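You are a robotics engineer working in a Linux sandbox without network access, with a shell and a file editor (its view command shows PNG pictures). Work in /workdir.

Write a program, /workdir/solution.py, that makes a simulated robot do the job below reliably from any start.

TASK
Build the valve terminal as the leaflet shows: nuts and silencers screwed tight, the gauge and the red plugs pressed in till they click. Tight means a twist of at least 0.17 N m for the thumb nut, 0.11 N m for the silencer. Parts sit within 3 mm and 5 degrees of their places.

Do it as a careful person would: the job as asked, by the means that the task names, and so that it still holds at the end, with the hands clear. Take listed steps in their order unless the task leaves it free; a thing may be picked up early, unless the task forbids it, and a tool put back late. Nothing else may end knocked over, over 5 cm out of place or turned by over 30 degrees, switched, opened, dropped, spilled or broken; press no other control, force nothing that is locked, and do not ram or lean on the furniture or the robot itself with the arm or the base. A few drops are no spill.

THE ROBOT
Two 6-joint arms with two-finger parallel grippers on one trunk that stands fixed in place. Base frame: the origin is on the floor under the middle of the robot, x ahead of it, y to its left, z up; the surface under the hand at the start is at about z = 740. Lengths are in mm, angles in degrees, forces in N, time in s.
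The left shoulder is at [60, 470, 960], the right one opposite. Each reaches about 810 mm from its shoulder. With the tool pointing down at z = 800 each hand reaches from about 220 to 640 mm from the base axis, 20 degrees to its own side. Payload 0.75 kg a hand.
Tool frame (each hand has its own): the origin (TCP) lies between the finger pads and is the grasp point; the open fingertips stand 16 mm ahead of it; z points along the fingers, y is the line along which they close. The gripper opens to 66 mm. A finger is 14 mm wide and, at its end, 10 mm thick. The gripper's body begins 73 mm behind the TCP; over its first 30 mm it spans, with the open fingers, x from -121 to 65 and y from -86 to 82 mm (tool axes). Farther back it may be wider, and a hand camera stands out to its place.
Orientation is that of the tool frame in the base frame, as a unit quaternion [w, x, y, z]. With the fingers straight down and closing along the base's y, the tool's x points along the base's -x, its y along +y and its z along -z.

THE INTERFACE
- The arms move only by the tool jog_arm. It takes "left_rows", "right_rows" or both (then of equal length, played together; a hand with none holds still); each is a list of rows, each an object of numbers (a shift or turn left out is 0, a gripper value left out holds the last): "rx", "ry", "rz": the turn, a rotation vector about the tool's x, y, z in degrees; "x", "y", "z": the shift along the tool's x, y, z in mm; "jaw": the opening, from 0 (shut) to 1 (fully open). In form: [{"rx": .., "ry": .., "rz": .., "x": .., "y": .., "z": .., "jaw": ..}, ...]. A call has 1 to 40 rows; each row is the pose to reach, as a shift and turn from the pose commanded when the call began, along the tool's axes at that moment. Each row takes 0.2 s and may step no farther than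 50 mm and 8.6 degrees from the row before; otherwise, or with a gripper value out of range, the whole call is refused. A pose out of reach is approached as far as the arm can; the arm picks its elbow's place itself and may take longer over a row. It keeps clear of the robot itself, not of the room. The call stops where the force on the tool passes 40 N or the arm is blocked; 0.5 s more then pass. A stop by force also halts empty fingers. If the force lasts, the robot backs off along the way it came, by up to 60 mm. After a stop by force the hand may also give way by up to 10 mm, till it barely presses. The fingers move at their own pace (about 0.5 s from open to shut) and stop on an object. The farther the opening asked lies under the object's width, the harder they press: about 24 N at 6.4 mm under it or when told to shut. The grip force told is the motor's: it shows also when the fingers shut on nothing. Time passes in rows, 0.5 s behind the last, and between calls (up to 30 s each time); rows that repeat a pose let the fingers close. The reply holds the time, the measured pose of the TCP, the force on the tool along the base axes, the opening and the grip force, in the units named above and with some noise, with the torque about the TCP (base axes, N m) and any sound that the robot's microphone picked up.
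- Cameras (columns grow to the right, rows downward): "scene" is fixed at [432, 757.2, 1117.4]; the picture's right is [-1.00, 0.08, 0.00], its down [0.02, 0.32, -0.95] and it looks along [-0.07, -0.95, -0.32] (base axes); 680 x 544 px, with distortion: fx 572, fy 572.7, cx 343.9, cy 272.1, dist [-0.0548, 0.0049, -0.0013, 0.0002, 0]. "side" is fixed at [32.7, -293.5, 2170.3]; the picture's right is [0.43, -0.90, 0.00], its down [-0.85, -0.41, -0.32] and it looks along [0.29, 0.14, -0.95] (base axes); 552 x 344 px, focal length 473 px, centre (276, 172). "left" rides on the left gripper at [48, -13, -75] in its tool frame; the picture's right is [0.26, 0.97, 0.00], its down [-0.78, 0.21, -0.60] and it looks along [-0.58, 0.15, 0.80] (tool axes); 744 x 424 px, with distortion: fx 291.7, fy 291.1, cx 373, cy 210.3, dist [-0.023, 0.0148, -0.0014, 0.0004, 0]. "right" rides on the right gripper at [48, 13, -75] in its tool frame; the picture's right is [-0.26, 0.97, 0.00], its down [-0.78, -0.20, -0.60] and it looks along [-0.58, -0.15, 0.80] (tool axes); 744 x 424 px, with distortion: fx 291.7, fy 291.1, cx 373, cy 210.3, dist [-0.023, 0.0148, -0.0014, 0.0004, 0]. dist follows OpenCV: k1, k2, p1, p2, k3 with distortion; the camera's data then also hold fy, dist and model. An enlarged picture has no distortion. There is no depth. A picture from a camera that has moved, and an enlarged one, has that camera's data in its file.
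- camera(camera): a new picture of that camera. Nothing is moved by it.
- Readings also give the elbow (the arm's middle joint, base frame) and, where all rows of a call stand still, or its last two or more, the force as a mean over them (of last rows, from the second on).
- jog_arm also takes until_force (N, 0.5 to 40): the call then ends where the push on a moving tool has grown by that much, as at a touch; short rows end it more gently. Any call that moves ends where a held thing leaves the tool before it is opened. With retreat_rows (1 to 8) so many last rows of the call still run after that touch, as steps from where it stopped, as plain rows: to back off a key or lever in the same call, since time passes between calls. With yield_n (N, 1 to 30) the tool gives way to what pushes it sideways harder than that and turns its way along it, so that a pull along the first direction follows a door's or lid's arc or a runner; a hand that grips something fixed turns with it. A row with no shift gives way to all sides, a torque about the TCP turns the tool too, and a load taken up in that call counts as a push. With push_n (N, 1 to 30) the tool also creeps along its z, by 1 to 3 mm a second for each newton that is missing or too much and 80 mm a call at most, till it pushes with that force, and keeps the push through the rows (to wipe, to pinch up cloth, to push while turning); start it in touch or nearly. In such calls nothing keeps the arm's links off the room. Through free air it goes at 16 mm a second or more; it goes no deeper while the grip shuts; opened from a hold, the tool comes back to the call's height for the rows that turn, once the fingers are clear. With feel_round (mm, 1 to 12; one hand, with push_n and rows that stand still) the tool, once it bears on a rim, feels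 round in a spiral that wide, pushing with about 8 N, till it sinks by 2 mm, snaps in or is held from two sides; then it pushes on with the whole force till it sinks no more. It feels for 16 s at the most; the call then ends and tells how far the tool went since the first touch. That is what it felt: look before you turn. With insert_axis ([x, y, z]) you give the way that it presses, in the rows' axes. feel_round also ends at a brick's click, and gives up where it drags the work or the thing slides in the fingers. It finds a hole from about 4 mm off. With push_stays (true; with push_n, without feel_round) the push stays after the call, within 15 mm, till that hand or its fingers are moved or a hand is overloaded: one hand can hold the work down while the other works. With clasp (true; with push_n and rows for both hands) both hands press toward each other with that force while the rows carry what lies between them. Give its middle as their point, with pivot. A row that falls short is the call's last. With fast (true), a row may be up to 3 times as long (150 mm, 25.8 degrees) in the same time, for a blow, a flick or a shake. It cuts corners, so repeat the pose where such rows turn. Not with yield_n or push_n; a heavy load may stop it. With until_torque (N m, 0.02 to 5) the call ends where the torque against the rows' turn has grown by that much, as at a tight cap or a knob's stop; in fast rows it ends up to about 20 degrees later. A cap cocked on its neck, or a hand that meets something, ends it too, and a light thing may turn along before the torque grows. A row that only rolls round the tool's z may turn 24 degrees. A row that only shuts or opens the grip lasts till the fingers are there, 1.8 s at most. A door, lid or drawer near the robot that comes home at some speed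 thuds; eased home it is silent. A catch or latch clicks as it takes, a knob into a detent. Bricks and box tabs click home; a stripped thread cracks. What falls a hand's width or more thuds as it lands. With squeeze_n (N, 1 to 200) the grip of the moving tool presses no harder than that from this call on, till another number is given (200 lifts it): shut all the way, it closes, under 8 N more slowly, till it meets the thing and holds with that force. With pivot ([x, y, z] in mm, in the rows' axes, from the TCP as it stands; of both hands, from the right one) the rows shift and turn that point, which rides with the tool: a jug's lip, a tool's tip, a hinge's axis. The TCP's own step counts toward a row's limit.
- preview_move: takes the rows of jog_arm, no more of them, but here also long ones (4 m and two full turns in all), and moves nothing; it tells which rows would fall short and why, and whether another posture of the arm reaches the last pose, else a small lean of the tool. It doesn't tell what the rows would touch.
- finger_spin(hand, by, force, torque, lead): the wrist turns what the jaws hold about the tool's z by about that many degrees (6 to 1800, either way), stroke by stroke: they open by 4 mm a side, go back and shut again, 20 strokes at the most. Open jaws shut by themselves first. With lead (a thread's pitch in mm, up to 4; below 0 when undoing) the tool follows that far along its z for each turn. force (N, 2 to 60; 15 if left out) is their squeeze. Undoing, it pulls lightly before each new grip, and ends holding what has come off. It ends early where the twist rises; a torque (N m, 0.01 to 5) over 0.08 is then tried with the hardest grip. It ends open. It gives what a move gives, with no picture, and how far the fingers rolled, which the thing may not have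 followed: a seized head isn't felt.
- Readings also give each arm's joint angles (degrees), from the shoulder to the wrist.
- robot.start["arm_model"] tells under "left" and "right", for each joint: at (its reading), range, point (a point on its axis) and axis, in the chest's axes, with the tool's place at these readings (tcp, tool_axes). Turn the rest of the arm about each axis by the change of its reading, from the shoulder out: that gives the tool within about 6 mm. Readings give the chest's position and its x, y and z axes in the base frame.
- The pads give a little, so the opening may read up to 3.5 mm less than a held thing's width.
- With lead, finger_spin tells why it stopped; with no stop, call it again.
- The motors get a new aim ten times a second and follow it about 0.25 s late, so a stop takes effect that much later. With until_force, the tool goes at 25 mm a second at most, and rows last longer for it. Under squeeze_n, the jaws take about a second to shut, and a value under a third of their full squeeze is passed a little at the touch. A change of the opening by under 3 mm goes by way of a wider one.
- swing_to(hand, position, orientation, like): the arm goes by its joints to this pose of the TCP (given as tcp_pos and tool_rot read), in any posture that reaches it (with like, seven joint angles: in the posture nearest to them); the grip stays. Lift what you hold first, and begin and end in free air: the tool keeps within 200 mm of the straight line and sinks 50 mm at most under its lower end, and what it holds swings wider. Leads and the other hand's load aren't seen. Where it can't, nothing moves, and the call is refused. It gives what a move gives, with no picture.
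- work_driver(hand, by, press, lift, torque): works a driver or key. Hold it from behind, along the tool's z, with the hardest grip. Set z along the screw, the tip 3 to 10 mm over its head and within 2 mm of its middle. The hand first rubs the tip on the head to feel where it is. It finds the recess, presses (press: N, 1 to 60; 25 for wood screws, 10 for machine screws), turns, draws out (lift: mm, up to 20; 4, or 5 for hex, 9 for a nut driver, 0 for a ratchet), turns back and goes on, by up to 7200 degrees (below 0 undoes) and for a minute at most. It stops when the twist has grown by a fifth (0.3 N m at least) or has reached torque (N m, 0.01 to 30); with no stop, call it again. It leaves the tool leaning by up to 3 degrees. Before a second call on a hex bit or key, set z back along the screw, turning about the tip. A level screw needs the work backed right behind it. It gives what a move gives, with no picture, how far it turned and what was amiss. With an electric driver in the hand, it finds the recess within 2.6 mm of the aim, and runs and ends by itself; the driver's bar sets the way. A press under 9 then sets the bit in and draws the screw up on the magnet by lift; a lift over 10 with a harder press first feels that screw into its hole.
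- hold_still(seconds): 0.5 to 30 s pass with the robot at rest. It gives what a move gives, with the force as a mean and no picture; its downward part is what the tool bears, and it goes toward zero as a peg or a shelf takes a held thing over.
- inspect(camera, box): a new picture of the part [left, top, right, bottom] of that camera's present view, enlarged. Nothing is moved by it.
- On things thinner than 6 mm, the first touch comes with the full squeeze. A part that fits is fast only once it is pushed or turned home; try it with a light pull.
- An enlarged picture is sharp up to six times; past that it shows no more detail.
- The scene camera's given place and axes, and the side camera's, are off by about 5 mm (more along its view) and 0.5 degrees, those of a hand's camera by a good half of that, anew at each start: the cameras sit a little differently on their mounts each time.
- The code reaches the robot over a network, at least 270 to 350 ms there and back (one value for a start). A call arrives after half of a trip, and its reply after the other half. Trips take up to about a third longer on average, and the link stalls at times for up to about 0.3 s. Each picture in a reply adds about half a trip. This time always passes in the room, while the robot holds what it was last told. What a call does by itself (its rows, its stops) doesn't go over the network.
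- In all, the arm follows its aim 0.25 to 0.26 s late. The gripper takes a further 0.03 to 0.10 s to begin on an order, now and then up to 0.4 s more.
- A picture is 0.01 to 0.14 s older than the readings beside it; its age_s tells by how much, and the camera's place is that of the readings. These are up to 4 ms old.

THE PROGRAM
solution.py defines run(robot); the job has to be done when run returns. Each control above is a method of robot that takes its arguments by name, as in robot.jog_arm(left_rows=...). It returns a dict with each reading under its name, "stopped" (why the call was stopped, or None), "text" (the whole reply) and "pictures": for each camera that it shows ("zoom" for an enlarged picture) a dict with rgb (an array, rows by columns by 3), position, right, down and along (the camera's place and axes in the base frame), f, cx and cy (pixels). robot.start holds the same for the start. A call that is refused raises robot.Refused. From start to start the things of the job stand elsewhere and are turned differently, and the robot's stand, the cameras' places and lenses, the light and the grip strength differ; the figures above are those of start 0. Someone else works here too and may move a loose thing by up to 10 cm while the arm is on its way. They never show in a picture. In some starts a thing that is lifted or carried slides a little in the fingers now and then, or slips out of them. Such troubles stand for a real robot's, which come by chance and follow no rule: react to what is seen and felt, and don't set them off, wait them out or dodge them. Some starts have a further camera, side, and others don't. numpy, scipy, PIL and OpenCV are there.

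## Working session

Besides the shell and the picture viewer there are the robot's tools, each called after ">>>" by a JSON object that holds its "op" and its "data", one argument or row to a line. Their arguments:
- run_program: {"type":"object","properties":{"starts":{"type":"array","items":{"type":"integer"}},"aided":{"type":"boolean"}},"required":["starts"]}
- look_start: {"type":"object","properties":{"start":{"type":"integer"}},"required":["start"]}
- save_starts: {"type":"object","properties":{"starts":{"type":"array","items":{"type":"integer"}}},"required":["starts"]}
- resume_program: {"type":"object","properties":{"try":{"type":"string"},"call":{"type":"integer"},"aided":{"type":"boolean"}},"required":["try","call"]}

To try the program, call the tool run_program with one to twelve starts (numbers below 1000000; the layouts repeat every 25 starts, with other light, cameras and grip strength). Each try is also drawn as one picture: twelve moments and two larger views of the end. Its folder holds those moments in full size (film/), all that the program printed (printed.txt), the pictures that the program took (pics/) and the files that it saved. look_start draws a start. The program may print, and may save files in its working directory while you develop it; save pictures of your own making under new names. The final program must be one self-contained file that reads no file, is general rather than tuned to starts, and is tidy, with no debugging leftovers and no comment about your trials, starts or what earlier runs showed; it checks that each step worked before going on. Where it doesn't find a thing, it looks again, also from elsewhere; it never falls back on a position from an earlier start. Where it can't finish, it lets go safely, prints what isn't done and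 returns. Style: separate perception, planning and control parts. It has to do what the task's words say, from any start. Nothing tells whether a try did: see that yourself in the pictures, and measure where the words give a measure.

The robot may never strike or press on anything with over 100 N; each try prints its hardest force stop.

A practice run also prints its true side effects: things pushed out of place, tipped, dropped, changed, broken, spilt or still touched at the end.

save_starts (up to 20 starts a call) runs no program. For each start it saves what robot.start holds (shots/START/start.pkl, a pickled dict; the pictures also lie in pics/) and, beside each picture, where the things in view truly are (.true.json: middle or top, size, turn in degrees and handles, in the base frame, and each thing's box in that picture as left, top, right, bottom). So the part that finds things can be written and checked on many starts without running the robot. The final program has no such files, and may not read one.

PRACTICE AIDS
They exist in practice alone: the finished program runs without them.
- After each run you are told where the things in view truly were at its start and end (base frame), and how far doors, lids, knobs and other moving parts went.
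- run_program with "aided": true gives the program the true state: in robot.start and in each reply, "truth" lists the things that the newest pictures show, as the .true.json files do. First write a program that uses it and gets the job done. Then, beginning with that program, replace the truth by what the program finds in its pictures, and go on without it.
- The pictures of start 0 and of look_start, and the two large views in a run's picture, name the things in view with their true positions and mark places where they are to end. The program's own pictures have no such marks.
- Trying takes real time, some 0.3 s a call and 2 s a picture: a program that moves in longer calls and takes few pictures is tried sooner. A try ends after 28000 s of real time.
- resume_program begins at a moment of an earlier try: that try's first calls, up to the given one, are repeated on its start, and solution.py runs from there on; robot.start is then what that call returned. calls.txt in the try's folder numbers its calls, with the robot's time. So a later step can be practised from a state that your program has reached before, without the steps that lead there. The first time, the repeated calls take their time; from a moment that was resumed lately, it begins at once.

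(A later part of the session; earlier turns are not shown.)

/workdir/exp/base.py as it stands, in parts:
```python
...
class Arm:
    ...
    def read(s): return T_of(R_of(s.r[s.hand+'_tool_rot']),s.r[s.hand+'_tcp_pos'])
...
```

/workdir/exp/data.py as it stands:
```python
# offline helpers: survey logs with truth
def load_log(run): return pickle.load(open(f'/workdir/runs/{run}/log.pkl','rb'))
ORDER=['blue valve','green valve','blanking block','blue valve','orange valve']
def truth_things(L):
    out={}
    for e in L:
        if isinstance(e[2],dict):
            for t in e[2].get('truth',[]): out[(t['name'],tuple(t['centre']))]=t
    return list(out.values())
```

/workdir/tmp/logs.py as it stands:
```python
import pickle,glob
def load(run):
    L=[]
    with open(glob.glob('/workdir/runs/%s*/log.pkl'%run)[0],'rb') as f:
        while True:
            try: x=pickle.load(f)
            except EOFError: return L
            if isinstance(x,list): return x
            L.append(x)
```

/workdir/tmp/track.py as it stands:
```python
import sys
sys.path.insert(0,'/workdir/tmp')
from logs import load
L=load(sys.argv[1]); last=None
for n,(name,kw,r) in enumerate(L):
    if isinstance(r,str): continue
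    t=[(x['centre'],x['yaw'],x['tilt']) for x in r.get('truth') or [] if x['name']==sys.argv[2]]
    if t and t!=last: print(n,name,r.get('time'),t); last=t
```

```bash
cd /workdir; ./py tmp/track.py 031_start195 "blanking plug" | head -30; ./nt 031_start195 372 392 | cut -c1-260; cat tmp/plan.py; cat tmp/h8.py
```

```text
0 start 0.0 [([326.0, -241.0, 754.0], 173.0, 0), ([516.0, -30.0, 754.0], 70.0, 0)]
668 swing_to 1250.8 [([326.0, -241.0, 754.0], 173.0, 0), ([509.0, -35.0, 752.0], 76.0, 37)]
669 swing_to 1251.8 [([326.0, -241.0, 754.0], 173.0, 0), ([491.0, -48.0, 746.0], 126.0, 90)]
1364 jog_arm 2498.3 [([327.0, -242.0, 814.0], 173.0, 0), ([491.0, -48.0, 746.0], 126.0, 90)]
1365 jog_arm 2500.2 [([325.0, -241.0, 815.0], 173.0, 0), ([491.0, -48.0, 746.0], 126.0, 90)]
1368 jog_arm 2503.6 [([327.0, -241.0, 846.0], 173.0, 0), ([491.0, -48.0, 746.0], 126.0, 90)]
1369 jog_arm 2509.4 [([376.0, -38.0, 835.0], 161.0, 0), ([491.0, -48.0, 746.0], 126.0, 90)]
1370 jog_arm 2510.6 [([378.0, -36.0, 830.0], 161.0, 0), ([491.0, -48.0, 746.0], 126.0, 90)]
1371 camera None [([378.0, -36.0, 830.0], 161.0, 1), ([491.0, -48.0, 746.0], 126.0, 90)]
1373 swing_to 2514.5 [([378.0, -35.0, 836.0], 162.0, 1), ([491.0, -48.0, 746.0], 126.0, 90)]
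1374 swing_to 2515.5 [([378.0, -37.0, 828.0], 161.0, 0), ([491.0, -48.0, 746.0], 126.0, 90)]
1375 swing_to 2516.6 [([376.0, -39.0, 816.0], 160.0, 0), ([491.0, -48.0, 746.0], 126.0, 90)]
1376 swing_to 2517.6 [([376.0, -38.0, 810.0], 160.0, 1), ([491.0, -48.0, 746.0], 126.0, 90)]
1377 swing_to 2518.6 [([377.0, -38.0, 807.0], 160.0, 1), ([491.0, -48.0, 746.0], 126.0, 90)]
1378 swing_to 2519.6 [([377.0, -38.0, 806.0], 160.0, 1), ([491.0, -48.0, 746.0], 126.0, 90)]
1379 camera None [([377.0, -38.0, 805.0], 160.0, 1), ([491.0, -48.0, 746.0], 126.0, 90)]
1381 swing_to 2522.8 [([376.0, -39.0, 800.0], 160.0, 1), ([491.0, -48.0, 746.0], 126.0, 90)]
1382 swing_to 2523.8 [([377.0, -39.0, 797.0], 160.0, 1), ([491.0, -48.0, 746.0], 126.0, 90)]
1383 swing_to 2524.8 [([377.0, -38.0, 796.0], 160.0, 1), ([491.0, -48.0, 746.0], 126.0, 90)]
1384 jog_arm 2527.1 [([377.0, -38.0, 791.0], 160.0, 1), ([491.0, -48.0, 746.0], 126.0, 90)]
1386 jog_arm 2529.6 [([377.0, -38.0, 791.0], 160.0, 0), ([491.0, -48.0, 746.0], 126.0, 90)]
[372 698] truth loose right orange valve [5.24 0.79 -0.75] yaw -2.02 tilt 2.56 0 [339.0, 162.0, 763.0] -119.0
[372 698] seen orange valve [-0.3 0.85 -1.91 -0.17 0.51 -1.59]
[372 698] pick right 5.11 [-0. -6.5 33.26 -110.4 110.4 29.58] 54 66.0 [340.71 157.26 772.8] [0.29 0.41 -0.86]
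[384 715] lowered [0.95 0.88 2.46 0.21 0.01 0.31]
[385 717] gripped 53.7 54 [2.31 0.47 1.47 0.26 0.19 0.2]
[387 721] TEXT jog_arm stopped in row 4 (right hand): the force on the tool passed its limit at 40 N (the readings are from after the stop); the commanded pose is now the measured one
[388 722] TROUBLE the orange valve on place 5 the right arm did not get where it should (stopped in row 4 (right hand): the force on the tool passed its limit at 40 N (the readings are from after the stop); the commanded pose is n
import glob,sys
exec(''.join(open(f).read() for f in sorted(glob.glob('src/[1-5]*.py')))+open('exp/dev.py').read()+open('exp/data.py').read())
NAMES={'clamp bar':BAR,'thumb nut':NUT,'silencer':SILENCER,'blanking plug':PLUG,'pressure gauge':GAUGE}
LAY=pickle.load(open('tmp/lay.pkl','rb')); S=pickle.load(open('shots/0/start.pkl','rb'))
ST=pickle.load(open('tmp/stations.pkl','rb'))
def world(k):
    C=Calibration(S); C.AHEAD=pose([*ST[k][0][:2,3],776]); W=World(C); W.leaflet=ST[k][1]
    for i,t in enumerate(LAY[k][:13]):
        kind=[BLUE_VALVE,GREEN_VALVE,BLANK,BLUE_VALVE,ORANGE_VALVE][i] if i<5 else NAMES[t['name']]
        W.loose.append(Part(kind,pose([*t['centre'][:2],round(t['foot_top_z'][0])+(3 if t['tilt']>45 and kind is PLUG else 0) if t['tilt']<45 or kind is PLUG else 740])@yawed(t['yaw']+90)@kind.rests()[int(t['tilt']>45)]))
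    return W
def desc(W,h,T):
    q=W.calibration.linkages[h].backward(T); return '%s%d/e%d'%(h[0].upper(),angle_between(T[:3,2],-Z),q[2])
if __name__=='__main__':
  print(len(FINGER_POINTS),len(HOUSING_POINTS))
  for k in map(int,sys.argv[1:]):
    W=world(k); out=[]; t0=time.time(); now={h:hand_pose((0,0,0)) for h in HANDS}
    for step in STEPS:
        parts=[p for p in W.loose if p.kind is step.kind]; part=parts[0]; s=''
        for n in range(5):
            P=Plan(W,part,step); pk=P.pick(now)
            if pk is None: s+=' NONE'; break
            sk=pose_twist(inverse(part.frame)@pk.tool@inverse(pk.grasp.tool)); rk=np.linalg.norm(sk[:2]); sk=sk[5]
            if n==0: s+='%.0f'%pk.cost
            s+=' '+desc(W,pk.hand,pk.tool)+('~%d'%round(sk) if abs(sk)>1 else '')+('r' if rk>3 else '')
            fr,seat=P.place(pk.hand,pk.grasp); s+='>'+desc(W,pk.hand,fr@pk.grasp.tool)[1:]
            if seat: break
            part.frame=fr
        if step.thread:
            h=min(HANDS,key=lambda h:np.linalg.norm(W.calibration.linkages[h].shoulder-(W.station@step.seat)[:3,3])); W.loose.remove(part); st=Strokes.plan(W,h,step); W.loose.append(part)
            if st.last-st.first<320: out.append('win%s %d..%d'%(step.where.split()[2],st.first,st.last))
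        W.loose.remove(part); W.seated[step]=0
        if not s.split(' ')[0].isdigit() or int(s.split(' ')[0])>7 or step is NUT_STEPS[0]: out.append(step.kind.name.split()[0][:3]+' '+s)
    print(k,'%.0fs'%(time.time()-t0),' | '.join(out),flush=True)
import sys
argv = sys.argv; __name__ = 'x'
exec(open('tmp/plan.py').read())
data = pickle.load(open(argv[1], 'rb'))
info = {}
for s, k, f, t in data:
    if s not in info:
        with open('runs/029_start%d/views.pkl' % s, 'rb') as fh: v = pickle.load(fh); info[s] = v['station'], v['leaflet']
    C = Calibration(S); C.AHEAD = info[s][0]; W = World(C); W.leaflet = info[s][1]
    kind = KINDS[k]; step = [st for st in STEPS if st.kind is kind][0]
    for st in STEPS[:STEPS.index(step)]: W.seated[st] = 0.0
    p = Part(kind, f); W.loose = [p]; t0 = time.time()
    plan = Plan(W, p, step); plan.correct(f); chain = []
    for i in range(7):
        pick = plan.pick({h: hand_pose((400, 0, 900)) for h in HANDS})
        if pick is None: chain.append('NOGRASP'); break
        fr, seat = plan.place(pick.hand, pick.grasp)
        if fr is None: chain.append('NOPLACE'); break
        chain.append('%s%.0f(%.0f>%.0f w%.0f)%s' % (pick.hand[0], pick.cost, angle_between(pick.tool[:3, 2], -Z), angle_between((fr @ pick.grasp.tool)[:3, 2], -Z), pick.grasp.width, 'SEAT' if seat else ' t%.0f' % angle_between(fr[:3, 2], Z)))
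        if seat: break
        p.frame = fr
    print(s, '%-14s' % kind.name, t['centre'], t['tilt'], ' | '.join(chain), '%.0fs' % (time.time() - t0), flush=True)
```

```bash
cd /workdir; for r in runs/031*; do echo $r $(grep -c "truth study" $r/notes.txt) $(grep -c "truth loose" $r/notes.txt); done; ./nt 031_start195 43 60 | cut -c1-220;  ./nt 031_start195 1203 1206 | cut -c1-220
```

```text
runs/031_start176 9 26
runs/031_start177 7 29
runs/031_start181 5 25
runs/031_start185 16 32
runs/031_start186 7 24
runs/031_start187 7 28
runs/031_start188 11 34
runs/031_start190 8 29
runs/031_start192 6 27
runs/031_start194 7 29
runs/031_start195 17 27
runs/031_start198 5 27
[45 144] truth loose left blue valve [4.71 1.2 -1.03] yaw -0.58 tilt 0.28 0 [349.0, 175.0, 763.0] 81.0
[57 168] studied blue valve 0.0 5253.77 0.72 [0.65, 0.76, 0.88, 1.0] 1.18
[57 168] studied blue valve 2.03 5272.56 0.71 [0.65, 0.77, 0.87, 0.99] 1.18
[57 168] truth study left blue valve [3.87 0.47 1.35] yaw 0.21 tilt 2.89 0 [349.0, 175.0, 763.0] 81.0
[60 182] truth loose left blue valve [4.38 0.29 -0.29] yaw 1.3 tilt 2.75 0 [349.0, 175.0, 763.0] 81.0
[60 182] seen blue valve [-0.67 0.11 -1.62 0.06 0.17 1.09]
[60 182] pick left 1.51 [-0. 2.87 32.72 119.27 119.27 -15.7] 54 66.0 [353.17 172.55 772.79] [-0.01 0.25 -0.97]
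[1205 2213] truth loose right silencer [1.37 -0.58 0.78] yaw -98.77 tilt 0.16 0 [359.0, -537.0, 762.0] 6.0
```

```bash
cd /workdir; cat nt; cat > tmp/lk.py <<'EOF'
import glob,re,sys
for f in sorted(glob.glob('runs/031*/notes.txt')):
    L=open(f).read().split('\n')
    for i,l in enumerate(L):
        if 'truth loose' in l:
            call=l.split()[0]
            fits=[x for x in L[max(0,i-6):i] if x.startswith(call+' ') and ' fit ' in x]
            sup=[re.search(r'fit [a-z ]+ ([\d.]+) (\d+)',x).groups() for x in fits]
            m=max([float(s[0])-0.12*(k>0) for k,s in enumerate(sup)])
            if m<0.82: print(f[14:17],l[:150],sup)
EOF
python3 tmp/lk.py
```

```text
#!/bin/bash
# nt RUN from to [pattern to drop]
awk -v a=$2 -v b=$3 '{n=substr($1,2)+0; if ($1 ~ /^\[[0-9]+$/) on=(n>=a && n<=b); if (on) print}' /workdir/runs/$1*/notes.txt | grep -v -E "${4:-steer|match|arrive|fit|held|so far: [0-9]*, the hardest at [0-9]* N$}" | sed 's/  */ /g; s/\[ /[/g; s/ \]/]/g' | cut -c1-230
176 [45 153] truth loose left blue valve [-2.95 -0.41 -0.65] yaw -0.1 tilt 0.32 0 [406.0, 170.0, 763.0] 66.0 [('0.67', '850'), ('0.71', '804')]
176 [60 191] truth loose left blue valve [-3.16 -1.13  0.02] yaw 1.7 tilt 2.65 0 [406.0, 170.0, 763.0] 66.0 [('0.64', '798'), ('0.69', '816')]
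176 [103 266] truth loose right green valve [-3.14  2.53 -0.74] yaw 0.27 tilt 0.08 0 [516.0, 7.0, 763.0] -60.0 [('0.8', '733'), ('0.84', '706')]
176 [153 376] truth loose right green valve [ 0.91  1.41 -2.52] yaw 0.61 tilt 0.42 0 [474.0, -557.0, 763.0] 150.0 [('0.73', '659'), ('0.72', '669')]
176 [168 410] truth loose right green valve [ 0.73  1.37 -2.28] yaw 0.32 tilt 0.93 0 [474.0, -557.0, 763.0] 150.0 [('0.73', '662'), ('0.73', '664')]
176 [215 488] truth loose left blue valve [-3.73  2.62 -1.37] yaw 0.34 tilt 0.19 0 [593.0, 165.0, 763.0] -57.0 [('0.78', '657'), ('0.76', '663')]
176 [231 522] truth loose left blue valve [-3.32  2.51 -1.07] yaw 1.17 tilt 1.0 0 [593.0, 165.0, 763.0] -57.0 [('0.77', '666'), ('0.76', '673')]
176 [278 598] truth loose right orange valve [-1.61  3.17 -1.71] yaw 0.74 tilt 0.04 0 [559.0, -96.0, 763.0] -161.0 [('0.77', '687'), ('0.8', '658')]
176 [293 634] truth loose right orange valve [-1.46  3.13 -1.91] yaw 1.1 tilt 0.45 0 [559.0, -96.0, 763.0] -161.0 [('0.81', '663')]
176 [341 704] truth loose blanking block unseen [([652.0, 50.0, 757.0], 166.0, 0), ([652.0, 50.0, 757.0], 166.0, 0)] [('0.28', '521'), ('0.25', '538')]
176 [359 763] truth loose blanking block unseen [([652.0, 50.0, 757.0], 166.0, 0), ([652.0, 50.0, 757.0], 166.0, 0)] [('0.34', '537'), ('0.32', '478')]
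176 [857 1765] truth loose right silencer [-2.    1.99  0.39] yaw -107.45 tilt 0.02 0 [506.0, -249.0, 762.0] 16.0 [('0.71', '589'), ('0.71', '589')]
176 [1017 2047] truth loose right silencer [-0.08  0.96 -0.14] yaw 149.01 tilt 0.07 0 [371.0, -435.0, 762.0] 120.0 [('0.66', '589'), ('0.66', '593')]
176 [1032 2078] truth loose right silencer [-0.23  1.16 -0.06] yaw 151.03 tilt 0.24 0 [371.0, -435.0, 762.0] 120.0 [('0.68', '582'), ('0.74', '598')]
177 [45 147] truth loose left blue valve [ 2.01 -0.12 -0.79] yaw -0.85 tilt 0.14 0 [475.0, 288.0, 763.0] 27.0 [('0.59', '671'), ('0.63', '639')]
177 [60 182] truth loose left blue valve [ 1.6  -0.03 -0.68] yaw -0.04 tilt 0.79 0 [475.0, 288.0, 763.0] 27.0 [('0.63', '652'), ('0.6', '671')]
177 [105 249] truth loose left green valve [ 1.55 -0.7   0.81] yaw -0.29 tilt 3.15 0 [503.0, 144.0, 763.0] -2.0 [('0.75', '845'), ('0.91', '842')]
177 [121 288] truth loose left green valve [ 1.53 -1.25 -1.7 ] yaw -0.26 tilt 0.58 0 [503.0, 144.0, 763.0] -2.0 [('0.81', '810')]
177 [170 366] truth loose left blue valve [ 2.39 -0.47 -1.37] yaw 0.06 tilt 0.34 0 [533.0, 73.0, 763.0] 125.0 [('0.7', '798'), ('0.7', '820')]
177 [186 396] truth loose left blue valve [ 2.01 -0.4  -0.71] yaw -0.64 tilt 1.09 0 [533.0, 73.0, 763.0] 125.0 [('0.68', '813'), ('0.68', '813')]
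177 [229 458] truth loose left blue valve [ 1.49 -0.43 -1.98] yaw 0.07 tilt 1.16 0 [414.0, 220.0, 763.0] -150.0 [('0.75', '775'), ('0.72', '786')]
177 [245 494] truth loose left blue valve [ 2.64 -0.23 -0.12] yaw 2.32 tilt 3.22 0 [414.0, 220.0, 763.0] -150.0 [('0.65', '761'), ('0.7', '767')]
177 [335 626] truth loose right orange valve [ 1.51 -0.69 -0.93] yaw -0.06 tilt 0.86 0 [340.0, 161.0, 763.0] -119.0 [('0.78', '782'), ('0.8', '734')]
177 [354 680] truth loose right orange valve [ 1.94 -0.65 -1.14] yaw -1.47 tilt 2.43 0 [340.0, 161.0, 763.0] -119.0 [('0.75', '721'), ('0.8', '746')]
177 [723 1271] truth loose right thumb nut [ 0.91 -0.13  1.41] yaw -22.54 tilt 0.81 0 [508.0, -287.0, 749.0] -127.0 [('0.78', '397'), ('0.78', '399')]
177 [738 1309] truth loose right thumb nut [ 0.71 -0.21  1.02] yaw -10.58 tilt 1.05 0 [508.0, -287.0, 749.0] -127.0 [('0.78', '399'), ('0.8', '400')]
177 [1127 2071] truth loose right silencer [0.92 0.05 1.05] yaw 12.76 tilt 0.04 0 [639.0, -186.0, 762.0] -101.0 [('0.8', '489'), ('0.88', '494')]
177 [1142 2101] truth loose right silencer [ 1.32 -0.02  0.71] yaw 7.8 tilt 0.46 0 [639.0, -186.0, 762.0] -101.0 [('0.79', '486'), ('0.78', '497')]
181 [45 145] truth loose left blue valve [-8.04  2.17 -0.2 ] yaw 1.19 tilt 0.16 0 [412.0, 256.0, 763.0] 119.0 [('0.71', '805'), ('0.7', '808')]
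181 [60 189] truth loose left blue valve [-8.09  1.6   0.63] yaw 2.76 tilt 2.34 0 [412.0, 256.0, 763.0] 119.0 [('0.65', '804'), ('0.66', '838')]
181 [168 350] truth loose left blue valve [-7.77  2.83 -0.34] yaw 0.56 tilt 0.2 0 [570.0, 181.0, 763.0] 41.0 [('0.68', '775'), ('0.68', '778')]
181 [183 383] truth loose left blue valve [-7.78  2.99 -0.29] yaw 1.34 tilt 0.94 0 [570.0, 181.0, 763.0] 41.0 [('0.68', '776'), ('0.69', '777')]
181 [308 584] truth loose left blanking block [-7.88  2.16 -0.87] yaw 1.17 tilt 0.07 0 [310.0, 176.0, 757.0] 178.0 [('0.79', '725'), ('0.79', '725')]
181 [552 1040] truth loose right thumb nut [-5.74  4.16  1.12] yaw 179.48 tilt 0.1 0 [510.0, -97.0, 749.0] 91.0 [('0.76', '398'), ('0.77', '399')]
181 [572 1086] truth loose right thumb nut [-5.82  4.23  1.39] yaw -130.36 tilt 1.57 0 [510.0, -97.0, 749.0] 91.0 [('0.78', '399'), ('0.83', '403')]
181 [810 1572] truth loose right silencer [-3.82  4.36  0.14] yaw -134.36 tilt 0.06 0 [501.0, -221.0, 762.0] 44.0 [('0.72', '576'), ('0.74', '585')]
185 [45 145] truth loose left blue valve [-1.87  4.22 -1.33] yaw 1.81 tilt 0.17 0 [550.0, 137.0, 763.0] 127.0 [('0.76', '689'), ('0.67', '793')]
185 [60 176] truth loose left blue valve [-2.11  4.48 -0.58] yaw 0.52 tilt 1.38 0 [550.0, 137.0, 763.0] 127.0 [('0.68', '798'), ('0.67', '808')]
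185 [95 233] truth loose left blue valve [-3.26  3.87 -1.26] yaw 0.09 tilt 0.33 0 [428.0, 236.0, 763.0] -60.0 [('0.77', '670'), ('0.73', '696')]
185 [110 264] truth loose left blue valve [-3.31  3.29 -1.69] yaw -0.96 tilt 0.89 0 [428.0, 236.0, 763.0] -60.0 [('0.75', '667'), ('0.7', '723')]
185 [156 338] truth loose right green valve [-1.24  1.76 -1.57] yaw 1.01 tilt 0.29 0 [312.0, -3.0, 763.0] -29.0 [('0.68', '446'), ('0.55', '488')]
185 [174 392] truth loose right green valve [-0.54  2.16 -1.46] yaw 0.7 tilt 0.71 0 [312.0, -3.0, 763.0] -29.0 [('0.76', '729'), ('0.76', '768')]
185 [214 451] truth loose right green valve [ 8.99  6.37 -0.55] yaw 0.28 tilt 0.1 0 [483.0, -500.0, 763.0] 179.0 [('0.64', '812'), ('0.64', '816')]
185 [229 484] truth loose right green valve [ 9.1   6.02 -0.26] yaw -0.59 tilt 2.92 0 [483.0, -500.0, 763.0] 179.0 [('0.65', '750'), ('0.67', '851')]
185 [323 632] truth loose left blue valve [-3.07  5.49 -1.19] yaw -0.67 tilt 0.15 0 [427.0, 235.0, 763.0] 179.0 [('0.81', '654')]
185 [422 778] truth loose left orange valve [-2.1   5.15 -1.71] yaw 0.72 tilt 0.33 0 [439.0, 165.0, 763.0] 66.0 [('0.8', '789'), ('0.79', '789')]
185 [471 876] truth loose right orange valve [-6.08  2.22 -1.33] yaw 0.97 tilt 0.49 0 [340.0, 159.0, 763.0] -121.0 [('0.8', '674'), ('0.87', '652')]
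185 [490 928] truth loose right orange valve [-5.04  2.99 -1.99] yaw -0.61 tilt 2.55 0 [340.0, 159.0, 763.0] -121.0 [('0.81', '665')]
185 [553 1065] truth loose right orange valve [-4.81  3.34 -1.95] yaw -0.68 tilt 3.27 0 [358.0, 137.0, 763.0] -141.0 [('0.81', '664')]
185 [1056 2003] truth loose right silencer [ 3.43  7.29 -0.42] yaw -11.24 tilt 0.14 0 [559.0, -293.0, 762.0] -82.0 [('0.78', '601'), ('0.79', '605')]
185 [1071 2034] truth loose right silencer [ 3.55  7.26 -0.17] yaw -117.86 tilt 0.32 0 [559.0, -293.0, 762.0] -82.0 [('0.78', '583'), ('0.82', '597')]
186 [45 142] truth loose left blue valve [ 1.72 -3.29 -0.17] yaw -0.43 tilt 0.17 0 [381.0, 223.0, 763.0] -23.0 [('0.67', '818'), ('0.66', '820')]
186 [60 178] truth loose left blue valve [ 1.97 -3.06  0.02] yaw 0.48 tilt 2.09 0 [381.0, 223.0, 763.0] -23.0 [('0.66', '810'), ('0.69', '814')]
186 [115 258] truth loose left green valve [ 1.24 -3.07 -1.25] yaw -1.19 tilt 0.16 0 [520.0, 175.0, 763.0] 55.0 [('0.81', '660')]
186 [185 351] truth loose left blue valve [ 0.8  -4.56 -0.86] yaw -0.88 tilt 0.19 0 [607.0, 136.0, 763.0] 15.0 [('0.72', '773'), ('0.72', '765')]
186 [200 382] truth loose left blue valve [ 0.91 -4.43 -0.63] yaw -0.37 tilt 0.6 0 [607.0, 136.0, 763.0] 15.0 [('0.71', '772'), ('0.72', '765')]
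186 [279 510] truth loose right orange valve [-1.13 -0.7   0.18] yaw -0.21 tilt 0.72 0 [340.0, 162.0, 763.0] -119.0 [('0.73', '772'), ('0.71', '765')]
186 [298 563] truth loose right orange valve [-0.62 -1.28  0.23] yaw -2.19 tilt 2.71 0 [340.0, 162.0, 763.0] -119.0 [('0.65', '760'), ('0.7', '767')]
186 [515 951] truth loose right thumb nut [-3.67 -3.24  0.9 ] yaw -11.64 tilt 0.11 0 [464.0, -471.0, 749.0] -79.0 [('0.55', '420'), ('0.57', '420')]
186 [534 995] truth loose right thumb nut [-3.58 -3.23  1.1 ] yaw 45.67 tilt 1.37 0 [464.0, -471.0, 749.0] -79.0 [('0.56', '419'), ('0.61', '419')]
186 [608 1133] truth loose right thumb nut [-2.17 -1.46 -0.74] yaw 22.38 tilt 0.11 4 [327.0, -172.0, 750.0] -112.0 [('0.65', '340'), ('0.64', '373')]
186 [626 1179] truth loose right thumb nut [-2.52 -1.32  0.67] yaw -127.18 tilt 2.6 4 [327.0, -172.0, 750.0] -112.0 [('0.67', '335'), ('0.65', '338')]
186 [843 1634] truth loose right silencer [-2.98 -1.01 -0.18] yaw 166.54 tilt 0.04 0 [337.0, -377.0, 762.0] 101.0 [('0.68', '583'), ('0.69', '581')]
187 [45 148] truth loose left blue valve [ 8.31 -2.22 -1.71] yaw -1.51 tilt 0.35 0 [552.0, 202.0, 763.0] 68.0 [('0.81', '590')]
187 [92 223] truth loose right green valve [ 7.45 -1.66 -1.3 ] yaw 0.39 tilt 0.1 0 [321.0, -62.0, 763.0] -176.0 [('0.74', '643'), ('0.64', '743')]
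187 [107 263] truth loose right green valve [ 7.67 -2.01 -0.34] yaw -0.34 tilt 3.42 0 [321.0, -62.0, 763.0] -176.0 [('0.6', '726'), ('0.63', '780')]
187 [155 337] truth loose left blue valve [ 8.03 -1.8  -1.75] yaw 0.74 tilt 0.17 0 [462.0, 115.0, 763.0] 174.0 [('0.78', '741'), ('0.71', '828')]
187 [170 371] truth loose left blue valve [ 7.43 -1.75 -1.58] yaw 0.45 tilt 0.81 0 [462.0, 115.0, 763.0] 174.0 [('0.79', '741'), ('0.73', '808')]
187 [207 442] truth loose right blue valve [ 8.15 -2.55  0.94] yaw -0.32 tilt 0.21 0 [340.0, 115.0, 763.0] -30.0 [('0.66', '877'), ('0.69', '911')]
187 [226 494] truth loose right blue valve [ 8.06 -2.41  0.6 ] yaw -0.62 tilt 0.65 0 [340.0, 115.0, 763.0] -30.0 [('0.63', '886'), ('0.63', '912')]
187 [308 630] truth loose right orange valve [ 7.6  -1.39  0.94] yaw -0.01 tilt 0.4 0 [340.0, 112.0, 763.0] -120.0 [('0.69', '813'), ('0.73', '773')]
187 [327 683] truth loose right orange valve [ 9.16 -1.08 -0.08] yaw -1.36 tilt 2.77 0 [340.0, 112.0, 763.0] -120.0 [('0.69', '761'), ('0.72', '811')]
187 [913 1741] truth loose right silencer [ 5.84 -3.64  0.17] yaw 89.21 tilt 0.06 0 [514.0, -164.0, 762.0] -177.0 [('0.76', '589'), ('0.76', '589')]
187 [1099 2050] truth loose right silencer [ 4.58 -5.02 -0.61] yaw 106.9 tilt 0.15 0 [597.0, -360.0, 762.0] 163.0 [('0.69', '577'), ('0.74', '588')]
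187 [1114 2081] truth loose right silencer [ 4.36 -5.19 -0.5 ] yaw -58.69 tilt 0.1 0 [597.0, -360.0, 762.0] 163.0 [('0.79', '584'), ('0.82', '593')]
188 [45 148] truth loose right blue valve [ 1.01 -2.32 -1.88] yaw 0.7 tilt 0.22 0 [505.0, -73.0, 763.0] 144.0 [('0.68', '717'), ('0.67', '705')]
188 [60 184] truth loose right blue valve [ 0.92 -2.34 -1.55] yaw 0.42 tilt 0.82 0 [505.0, -73.0, 763.0] 144.0 [('0.7', '717'), ('0.7', '719')]
188 [113 262] truth loose left green valve [ 1.37 -2.43 -2.04] yaw 0.53 tilt 0.41 0 [382.0, 137.0, 763.0] 120.0 [('0.8', '797'), ('0.73', '883')]
188 [128 294] truth loose left green valve [ 0.32 -2.1   0.13] yaw 0.06 tilt 2.43 0 [382.0, 137.0, 763.0] 120.0 [('0.66', '936'), ('0.74', '857')]
188 [162 353] truth loose right green valve [ 0.01 -1.43  1.27] yaw 0.41 tilt 0.44 0 [338.0, 112.0, 763.0] -120.0 [('0.67', '837'), ('0.72', '787')]
188 [181 403] truth loose right green valve [ 0.34 -1.36  1.18] yaw 0.72 tilt 1.24 0 [338.0, 112.0, 763.0] -120.0 [('0.67', '835'), ('0.72', '782')]
188 [229 477] truth loose left blue valve [ 1.21 -3.1  -0.29] yaw 0.67 tilt 0.36 0 [651.0, 183.0, 763.0] -133.0 [('0.73', '1066'), ('0.78', '996')]
188 [244 505] truth loose left blue valve [ 1.67 -3.51 -0.91] yaw -0.21 tilt 0.84 0 [651.0, 183.0, 763.0] -133.0 [('0.77', '796'), ('0.78', '962')]
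188 [280 568] truth loose right blue valve [ 0.4  -1.86  0.7 ] yaw 0.23 tilt 0.65 0 [339.0, 112.0, 763.0] -30.0 [('0.63', '885'), ('0.63', '890')]
188 [299 620] truth loose right blue valve [ 0.45 -1.23  0.39] yaw 0.27 tilt 0.77 0 [339.0, 112.0, 763.0] -30.0 [('0.66', '867'), ('0.7', '901')]
188 [375 766] truth loose right blue valve [-0.83 -2.6  -2.75] yaw 0.38 tilt 0.29 0 [521.0, -233.0, 763.0] -61.0 [('0.75', '699'), ('0.8', '640')]
188 [390 799] truth loose right blue valve [-0.65 -2.94 -2.47] yaw 0.14 tilt 1.04 0 [521.0, -233.0, 763.0] -61.0 [('0.75', '701'), ('0.73', '700')]
188 [436 868] truth loose left orange valve [ 0.85 -1.46 -0.77] yaw 0.33 tilt 0.26 0 [472.0, 117.0, 763.0] -65.0 [('0.81', '1018')]
188 [488 974] truth loose left orange valve [ 0.48 -2.45 -0.84] yaw 0.24 tilt 2.57 0 [469.0, 110.0, 763.0] -65.0 [('0.66', '809'), ('0.67', '879')]
188 [522 1031] truth loose right orange valve [-1.01 -1.09  1.31] yaw -0.25 tilt 0.52 0 [339.0, 110.0, 763.0] -119.0 [('0.69', '842'), ('0.72', '796')]
188 [541 1084] truth loose right orange valve [ 0.25 -0.71  0.23] yaw -2.11 tilt 2.57 0 [339.0, 110.0, 763.0] -119.0 [('0.66', '790'), ('0.72', '830')]
188 [1065 2017] truth loose right silencer [-0.3  -1.7   0.04] yaw -18.68 tilt 0.21 0 [342.0, -385.0, 762.0] -70.0 [('0.69', '585'), ('0.71', '587')]
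188 [1080 2050] truth loose right silencer [-0.33 -1.55 -0.64] yaw 91.23 tilt 0.34 0 [342.0, -385.0, 762.0] -70.0 [('0.76', '588'), ('0.75', '588')]
188 [1230 2298] truth loose right silencer [-2.34 -4.32 -1.98] yaw 50.03 tilt 0.22 0 [654.0, -499.0, 762.0] -139.0 [('0.6', '595'), ('0.59', '592')]
190 [45 150] truth loose left blue valve [ 3.29 -9.43 -0.34] yaw -0.88 tilt 0.18 0 [538.0, 255.0, 763.0] -74.0 [('0.66', '796'), ('0.64', '804')]
190 [61 184] truth loose left blue valve [  3.32 -10.51  -0.35] yaw -2.92 tilt 2.27 0 [538.0, 255.0, 763.0] -74.0 [('0.68', '788'), ('0.7', '829')]
190 [110 258] truth loose right green valve [ 3.14 -8.55 -2.3 ] yaw 0.13 tilt 0.29 0 [571.0, -83.0, 763.0] 97.0 [('0.79', '730'), ('0.78', '747')]
190 [126 294] truth loose right green valve [ 2.75 -8.38 -1.71] yaw 0.08 tilt 1.1 0 [571.0, -83.0, 763.0] 97.0 [('0.74', '832'), ('0.74', '843')]
190 [167 353] truth loose right green valve [ 0.23 -8.35 -2.82] yaw 0.21 tilt 0.41 0 [520.0, -229.0, 763.0] 121.0 [('0.8', '668'), ('0.82', '670')]
190 [230 463] truth loose left blue valve [ 3.33 -6.59 -1.54] yaw -0.69 tilt 0.38 0 [432.0, 207.0, 763.0] -169.0 [('0.81', '751')]
190 [273 532] truth loose left orange valve [ 3.25 -7.71  0.65] yaw -0.27 tilt 0.0 0 [536.0, 134.0, 763.0] -116.0 [('0.77', '758'), ('0.77', '758')]
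190 [288 563] truth loose left orange valve [ 2.94 -7.28  0.28] yaw -0.21 tilt 0.79 0 [536.0, 134.0, 763.0] -116.0 [('0.79', '1050'), ('0.8', '1045')]
190 [322 621] truth loose right orange valve [ 2.91 -6.14 -0.65] yaw 0.39 tilt 0.59 0 [337.0, 161.0, 763.0] -121.0 [('0.71', '768'), ('0.7', '760')]
190 [341 672] truth loose right orange valve [ 3.62 -5.94 -0.86] yaw -1.34 tilt 2.82 0 [337.0, 161.0, 763.0] -121.0 [('0.72', '705'), ('0.77', '762')]
190 [535 986] truth loose right thumb nut [-1.76 -6.21  0.22] yaw -136.03 tilt 0.15 0 [409.0, -497.0, 749.0] 46.0 [('0.74', '405'), ('0.82', '422')]
190 [913 1747] truth loose right silencer [-0.94 -5.42  0.24] yaw -7.65 tilt 0.14 0 [325.0, -373.0, 762.0] -84.0 [('0.7', '592'), ('0.71', '593')]
190 [1076 2031] truth loose right silencer [-1.27 -6.87 -1.03] yaw 134.04 tilt 0.12 0 [492.0, -502.0, 762.0] 131.0 [('0.72', '576'), ('0.78', '585')]
190 [1091 2060] truth loose right silencer [-1.11 -6.77 -1.2 ] yaw -133.58 tilt 0.35 0 [492.0, -502.0, 762.0] 131.0 [('0.8', '581'), ('0.81', '589')]
192 [89 214] truth loose right green valve [ 1.84 -3.92 -1.16] yaw -0.67 tilt 0.06 0 [502.0, -30.0, 763.0] -82.0 [('0.73', '692'), ('0.75', '687')]
192 [107 256] truth loose right green valve [ 1.31 -4.01 -0.37] yaw -1.1 tilt 0.99 0 [502.0, -30.0, 763.0] -82.0 [('0.7', '917'), ('0.71', '824')]
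192 [149 319] truth loose right green valve [-4.03 -4.22 -2.13] yaw 0.47 tilt 0.71 0 [449.0, -557.0, 763.0] -89.0 [('0.74', '673'), ('0.78', '679')]
192 [164 349] truth loose right green valve [-3.88 -4.42 -2.42] yaw 1.47 tilt 0.93 0 [449.0, -557.0, 763.0] -89.0 [('0.77', '667'), ('0.66', '797')]
192 [213 426] truth loose left blue valve [ 2.03 -4.21  0.32] yaw -0.06 tilt 0.15 0 [563.0, 33.0, 763.0] -139.0 [('0.81', '757')]
192 [245 485] truth loose right blue valve [ 3.35 -1.39  0.61] yaw -0.22 tilt 0.44 0 [338.0, 160.0, 763.0] -119.0 [('0.72', '781'), ('0.71', '779')]
192 [264 539] truth loose right blue valve [ 3.56 -1.31  0.81] yaw -1.61 tilt 1.94 0 [338.0, 160.0, 763.0] -119.0 [('0.67', '763'), ('0.71', '778')]
192 [309 612] truth loose left orange valve [ 5.51 -3.56 -0.05] yaw -0.18 tilt 0.15 0 [506.0, 218.0, 763.0] 168.0 [('0.68', '989'), ('0.76', '1168')]
192 [324 647] truth loose left orange valve [ 5.09 -4.12  1.36] yaw -0.71 tilt 3.01 0 [506.0, 218.0, 763.0] 168.0 [('0.66', '968'), ('0.68', '963')]
192 [357 704] truth loose right orange valve [ 3.95 -0.62  0.4 ] yaw -1.19 tilt 0.61 0 [339.0, 162.0, 763.0] -119.0 [('0.71', '758'), ('0.7', '760')]
192 [376 756] truth loose right orange valve [ 4.33 -1.07  0.33] yaw -2.15 tilt 2.44 0 [339.0, 162.0, 763.0] -119.0 [('0.68', '759'), ('0.74', '776')]
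192 [1054 1954] truth loose right silencer [-1.57 -5.92 -0.77] yaw 153.18 tilt 0.15 0 [663.0, -415.0, 762.0] 115.0 [('0.76', '501'), ('0.76', '509')]
192 [1069 1985] truth loose right silencer [-1.38 -5.99 -1.32] yaw -46.07 tilt 0.27 0 [663.0, -415.0, 762.0] 115.0 [('0.79', '500'), ('0.81', '503')]
194 [45 157] truth loose left blue valve [-4.24  1.14 -1.55] yaw -0.28 tilt 0.43 0 [612.0, 164.0, 763.0] 120.0 [('0.78', '666'), ('0.76', '686')]
194 [61 194] truth loose left blue valve [-4.47  1.01 -2.04] yaw -0.86 tilt 1.21 0 [612.0, 164.0, 763.0] 120.0 [('0.76', '667'), ('0.76', '665')]
194 [96 251] truth loose left blue valve [-5.09  0.43 -2.82] yaw -0.13 tilt 0.67 0 [504.0, 207.0, 763.0] -120.0 [('0.8', '667'), ('0.8', '673')]
194 [111 282] truth loose left blue valve [-5.12  0.75 -2.62] yaw 0.49 tilt 1.23 0 [504.0, 207.0, 763.0] -120.0 [('0.81', '661')]
194 [346 629] truth loose right orange valve [-4.21  0.47 -1.15] yaw -1.19 tilt 0.82 0 [341.0, 161.0, 763.0] -119.0 [('0.75', '780'), ('0.76', '756')]
194 [365 682] truth loose right orange valve [-3.74  0.42 -0.76] yaw -2.43 tilt 2.76 0 [341.0, 161.0, 763.0] -119.0 [('0.72', '739'), ('0.76', '803')]
194 [855 1505] truth loose right thumb nut [-5.57  0.03  0.21] yaw 7.76 tilt 0.19 0 [505.0, -288.0, 749.0] -69.0 [('0.81', '398')]
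194 [1071 1975] truth loose right silencer [-3.74  0.4  -0.31] yaw 158.49 tilt 0.1 0 [506.0, -162.0, 762.0] 114.0 [('0.8', '575'), ('0.8', '574')]
194 [1263 2302] truth loose right silencer [-4.4  -0.15 -0.36] yaw 31.44 tilt 0.28 0 [488.0, -543.0, 762.0] -30.0 [('0.7', '576'), ('0.8', '586')]
194 [1278 2331] truth loose right silencer [-4.59 -0.54 -0.45] yaw -121.01 tilt 0.23 0 [488.0, -543.0, 762.0] -30.0 [('0.78', '577'), ('0.78', '573')]
194 [1478 2681] truth loose right red plug [-15.72   0.44  14.6 ] yaw 163.28 tilt 7.63 90 [534.0, -290.0, 746.0] 84.0 [('0.57', '239'), ('0.73', '221')]
195 [45 144] truth loose left blue valve [ 4.71  1.2  -1.03] yaw -0.58 tilt 0.28 0 [349.0, 175.0, 763.0] 81.0 [('0.73', '759'), ('0.7', '783')]
195 [60 182] truth loose left blue valve [ 4.38  0.29 -0.29] yaw 1.3 tilt 2.75 0 [349.0, 175.0, 763.0] 81.0 [('0.66', '783'), ('0.72', '838')]
195 [169 328] truth loose left blue valve [ 4.86 -0.51 -2.12] yaw 0.13 tilt 0.43 0 [513.0, 208.0, 763.0] 120.0 [('0.8', '810')]
195 [205 380] truth loose left blue valve [ 4.21  0.68 -0.66] yaw -0.3 tilt 0.58 0 [341.0, 161.0, 763.0] 90.0 [('0.67', '703'), ('0.65', '709')]
195 [222 418] truth loose left blue valve [ 3.66  0.07 -0.31] yaw 2.31 tilt 2.78 0 [341.0, 161.0, 763.0] 90.0 [('0.62', '672'), ('0.7', '681')]
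195 [273 524] truth loose left blue valve [ 4.21 -0.47 -0.52] yaw 1.63 tilt 2.62 0 [347.0, 155.0, 763.0] 91.0 [('0.67', '736'), ('0.71', '749')]
195 [353 646] truth loose right orange valve [ 5.    1.18 -0.76] yaw 0.23 tilt 0.24 0 [339.0, 162.0, 763.0] -119.0 [('0.73', '778'), ('0.7', '766')]
195 [372 698] truth loose right orange valve [ 5.24  0.79 -0.75] yaw -2.02 tilt 2.56 0 [339.0, 162.0, 763.0] -119.0 [('0.73', '736'), ('0.71', '803')]
195 [426 809] truth loose right orange valve [ 2.94  0.37 -1.11] yaw 0.66 tilt 0.51 0 [520.0, -198.0, 763.0] -120.0 [('0.71', '799'), ('0.71', '802')]
195 [441 842] truth loose right orange valve [ 3.55  0.47 -0.92] yaw -0.28 tilt 3.74 0 [520.0, -198.0, 763.0] -120.0 [('0.7', '784'), ('0.72', '825')]
195 [1045 1968] truth loose right silencer [ 1.97 -0.13  0.59] yaw -17.14 tilt 0.14 0 [488.0, -530.0, 762.0] -75.0 [('0.81', '587')]
195 [1205 2213] truth loose right silencer [ 1.37 -0.58  0.78] yaw -98.77 tilt 0.16 0 [359.0, -537.0, 762.0] 6.0 [('0.76', '599'), ('0.75', '601')]
195 [1220 2246] truth loose right silencer [ 1.19 -0.67  0.64] yaw 12.6 tilt 0.13 0 [359.0, -537.0, 762.0] 6.0 [('0.78', '602'), ('0.78', '605')]
195 [1396 2552] truth loose red plug unseen [([377.0, -38.0, 791.0], 160.0, 0), ([491.0, -48.0, 746.0], 126.0, 90), ([377.0, -38.0, 791.0], 160.0, 0)] [('0.0', '275'), ('0.02', '223')]
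198 [169 338] truth loose left blue valve [-2.8   0.01 -0.51] yaw -1.64 tilt 0.08 0 [414.0, 221.0, 763.0] 60.0 [('0.7', '778'), ('0.73', '730')]
198 [185 375] truth loose left blue valve [-3.34 -0.14 -0.7 ] yaw 1.36 tilt 2.33 0 [414.0, 221.0, 763.0] 60.0 [('0.69', '694'), ('0.78', '698')]
198 [230 439] truth loose left orange valve [-4.77 -2.93 -0.93] yaw 0.11 tilt 0.14 0 [636.0, 209.0, 763.0] -93.0 [('0.79', '799'), ('0.78', '842')]
198 [245 470] truth loose left orange valve [-4.59 -3.08 -1.13] yaw -0.01 tilt 0.49 0 [636.0, 209.0, 763.0] -93.0 [('0.76', '777'), ('0.79', '849')]
198 [843 1605] truth loose right silencer [-6.51 -0.14  0.06] yaw 23.17 tilt 0.14 0 [601.0, -462.0, 762.0] -114.0 [('0.77', '596'), ('0.79', '594')]
198 [858 1637] truth loose right silencer [-6.36 -0.26  0.23] yaw 115.21 tilt 0.34 0 [601.0, -462.0, 762.0] -114.0 [('0.81', '590')]
198 [1004 1872] truth loose right silencer [-6.33 -0.58  0.2 ] yaw -167.52 tilt 0.18 0 [590.0, -266.0, 762.0] 78.0 [('0.72', '590'), ('0.71', '586')]
198 [1019 1900] truth loose right silencer [-5.95 -0.42 -0.08] yaw -71.95 tilt 0.51 0 [590.0, -266.0, 762.0] 78.0 [('0.8', '580'), ('0.81', '590')]
```

```bash
cd /workdir; cat src/25*.py; cat tmp/logs.py tmp/track.py; ./nt 031_start195 660 680 | cut -c1-220; grep -E "^\[(66[0-9]|67[0-5]) " runs/031_start195/notes.txt | cut -c1-200
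```

```text
# ======================================================================================
# The robot: the shape of a hand in the tool's frame, and the kinematics of an arm
# ======================================================================================

HANDS = ("left", "right")
FULL_OPENING = 66.0
FINGERTIP = 16.6
UPPER_ARM = (59.55, 300.0)
FOREARM = 300.0
WRIST_TO_TCP = 199.6

DECK = Shape([block((0, 170), (-700, 700), (TABLE_TOP, 835), BLACK)])
HOUSING = [block((-35, 35), (-84, 82), (-105, -73), BLACK), block((35, 65), (-28, 28), (-102, -72), BLACK),
           block((-121, -35), (-30, 30), (-145, -86), BLACK)]
WRIST = block((-42, 42), (-42, 42), (-240, -105), BLACK)
FINGER_ENDS = [block((-7, 7), y, (-6, FINGERTIP - 0.1), BLACK) for y in ((-10, -0.1), (0.1, 10))]


def finger_solids(opening):
    """Both fingers, from their tips back to the housing."""
    sections = [(FINGERTIP, 5.2, 5.2, 0.4, 2.3), (-24, 17.4, 14.5, 3.5, 19), (-34, 25, 19, 5, 25), (-70, 31, 28, 7, 28)]
    solids = []
    for side in (np.eye(4), yawed(180)):
        rings = [apply(side, np.c_[[-wide, wide, narrow, -narrow], opening / 2 + np.repeat([inner, outer], 2), [z] * 4])
                 for z, wide, narrow, inner, outer in sections]
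        solids += [Solid(back, front, BLACK) for front, back in itertools.pairwise(rings)]
    return solids


def hand_pose(position, yaw=0.0, tilt=0.0):
    """The tool pointing down with its camera toward the robot, then tilted to point ahead, then turned about z."""
    return pose(position, about(Z, yaw) @ about(Y, 180.0 - tilt))


class Linkage:
    """The nominal arm. Joints: waist, shoulder, elbow, forearm roll, wrist pitch, wrist roll."""

    def __init__(self, hand, start):
        model = start["arm_model"][hand]
        self.shoulder = np.array(model["point"][1]) + np.round(start["chest position"])
        self.sense = np.array([1, 1, 1, 1, 1, 1]) if hand == "right" else np.array([-1, 1, 1, -1, 1, -1])

    def _places(self, joints):
        q = joints * self.sense
        upper = about(Z, q[0]) @ about(Y, q[1])
        elbow = self.shoulder + upper @ [UPPER_ARM[0], 0, UPPER_ARM[1]]
        fore = upper @ about(Y, q[2]) @ about(Z, q[3])
        wrist = elbow + FOREARM * fore[:, 2]
        tool = fore @ about(Y, q[4]) @ about(Z, q[5])
        return pose(elbow, upper), pose(wrist, fore), pose(wrist + WRIST_TO_TCP * tool[:, 2], tool)

    def forward(self, joints):
        return self._places(joints)[2]

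    @staticmethod
    def reach(joints):
        """How far out from the shoulder the wrist is."""
        shoulder, elbow = np.radians(joints[1:3])
        return UPPER_ARM[0] * np.cos(shoulder) + UPPER_ARM[1] * np.sin(shoulder) + FOREARM * np.sin(shoulder + elbow)

    def twists(self, joints):
        """How one degree of each joint moves the tool: six columns of twists in the base frame."""
        elbow, wrist, tool = (frame[:3].T for frame in self._places(joints))
        axes = np.array([Z, elbow[1], elbow[1], wrist[2], wrist[1], tool[2]]) * self.sense[:, None]
        places = np.array([self.shoulder, self.shoulder, elbow[3], wrist[3], wrist[3], wrist[3]])
        return np.c_[np.radians(np.cross(places, axes)), axes].T

    def backward(self, tools, near=None):
        """Joint angles for poses of the tool, elbow up and wrist bent down; the arm stretches for those too far."""
        x, y, z = np.moveaxis(tools[..., :3, 3] - WRIST_TO_TCP * tools[..., :3, 2] - self.shoulder, -1, 0)
        upper, offset = np.hypot(*UPPER_ARM), np.arctan2(*UPPER_ARM)
        bend = np.arccos(np.clip((x * x + y * y + z * z - upper ** 2 - FOREARM ** 2) / (2 * upper * FOREARM), -1, 1))
        lean = np.arctan2(np.hypot(x, y), z) - np.arctan2(FOREARM * np.sin(bend), upper + FOREARM * np.cos(bend))
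        arm = np.degrees([np.arctan2(y, x), lean - offset, bend + offset])
        rest = about(Y, -arm[1] - arm[2]) @ about(Z, -arm[0]) @ tools[..., :3, :3]
        wrist = np.degrees([np.arctan2(rest[..., 1, 2], rest[..., 0, 2]), np.arccos(np.clip(rest[..., 2, 2], -1, 1)),
                            np.arctan2(rest[..., 2, 1], -rest[..., 2, 0])])
        joints = np.moveaxis(np.concatenate([arm, wrist]), 0, -1) * self.sense
        return joints if near is None else near + wrap(joints - near)
import pickle,glob
def load(run):
    L=[]
    with open(glob.glob('/workdir/runs/%s*/log.pkl'%run)[0],'rb') as f:
        while True:
            try: x=pickle.load(f)
            except EOFError: return L
            if isinstance(x,list): return x
            L.append(x)
import sys
sys.path.insert(0,'/workdir/tmp')
from logs import load
L=load(sys.argv[1]); last=None
for n,(name,kw,r) in enumerate(L):
    if isinstance(r,str): continue
    t=[(x['centre'],x['yaw'],x['tilt']) for x in r.get('truth') or [] if x['name']==sys.argv[2]]
    if t and t!=last: print(n,name,r.get('time'),t); last=t
[663 1241] truth loose right clamp bar [4.73 1.4 -1.14] yaw 0.13 tilt 0.12 0 [573.0, -8.0, 745.0] 79.0
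[663 1241] seen clamp bar [-0.27 -1.5 -0.88 0.11 -0.04 -0.37]
[663 1241] pick right 15.39 [-0. 11.6 17.8 100.84 100.84 -41.77] 16 66.0 [589.23 -23.37 756.65] [0.25 0.66 -0.71]
[673 1256] lowered [-0.27 0.1 -0.06 -1.11 0.66 0.39]
[674 1257] gripped 15.1 16 [-0.04 -0.29 -0.04 0.43 -1.27 0.12]
[663 1241] fit clamp bar 1.0 542 [-0.27 -1.5  -0.88  0.11 -0.04 -0.37]
[663 1241] truth loose right clamp bar [ 4.73  1.4  -1.14] yaw 0.13 tilt 0.12 0 [573.0, -8.0, 745.0] 79.0
[663 1241] seen clamp bar [-0.27 -1.5  -0.88  0.11 -0.04 -0.37]
[663 1241] pick right 15.39 [ -0.    11.6   17.8  100.84 100.84 -41.77] 16 66.0 [589.23 -23.37 756.65] [ 0.25  0.66 -0.71]
[667 1250] arrive [-0.3  -0.11 -1.9   0.1   0.48  0.08] [ 0.09 -0.39  0.46 -0.15 -0.51 -0.13] [ 0.26  0.09  0.38 -0.37 -0.23  0.07]
[668 1251] steer [ 3.31  2.2   6.24  0.33 -0.9   0.39]
[669 1252] steer [-1.94  0.44 -3.14 -0.83  1.02  0.83]
[670 1253] steer [-1.05 -0.24  0.61 -1.08  0.92  0.6 ]
[671 1254] steer [-0.53 -0.13 -0.56 -1.27  0.92  0.34]
[672 1255] steer [-0.43 -0.03 -0.04 -1.24  0.88  0.4 ]
[673 1256] lowered [-0.27  0.1  -0.06 -1.11  0.66  0.39]
[674 1257] gripped 15.1 16 [-0.04 -0.29 -0.04  0.43 -1.27  0.12]
```

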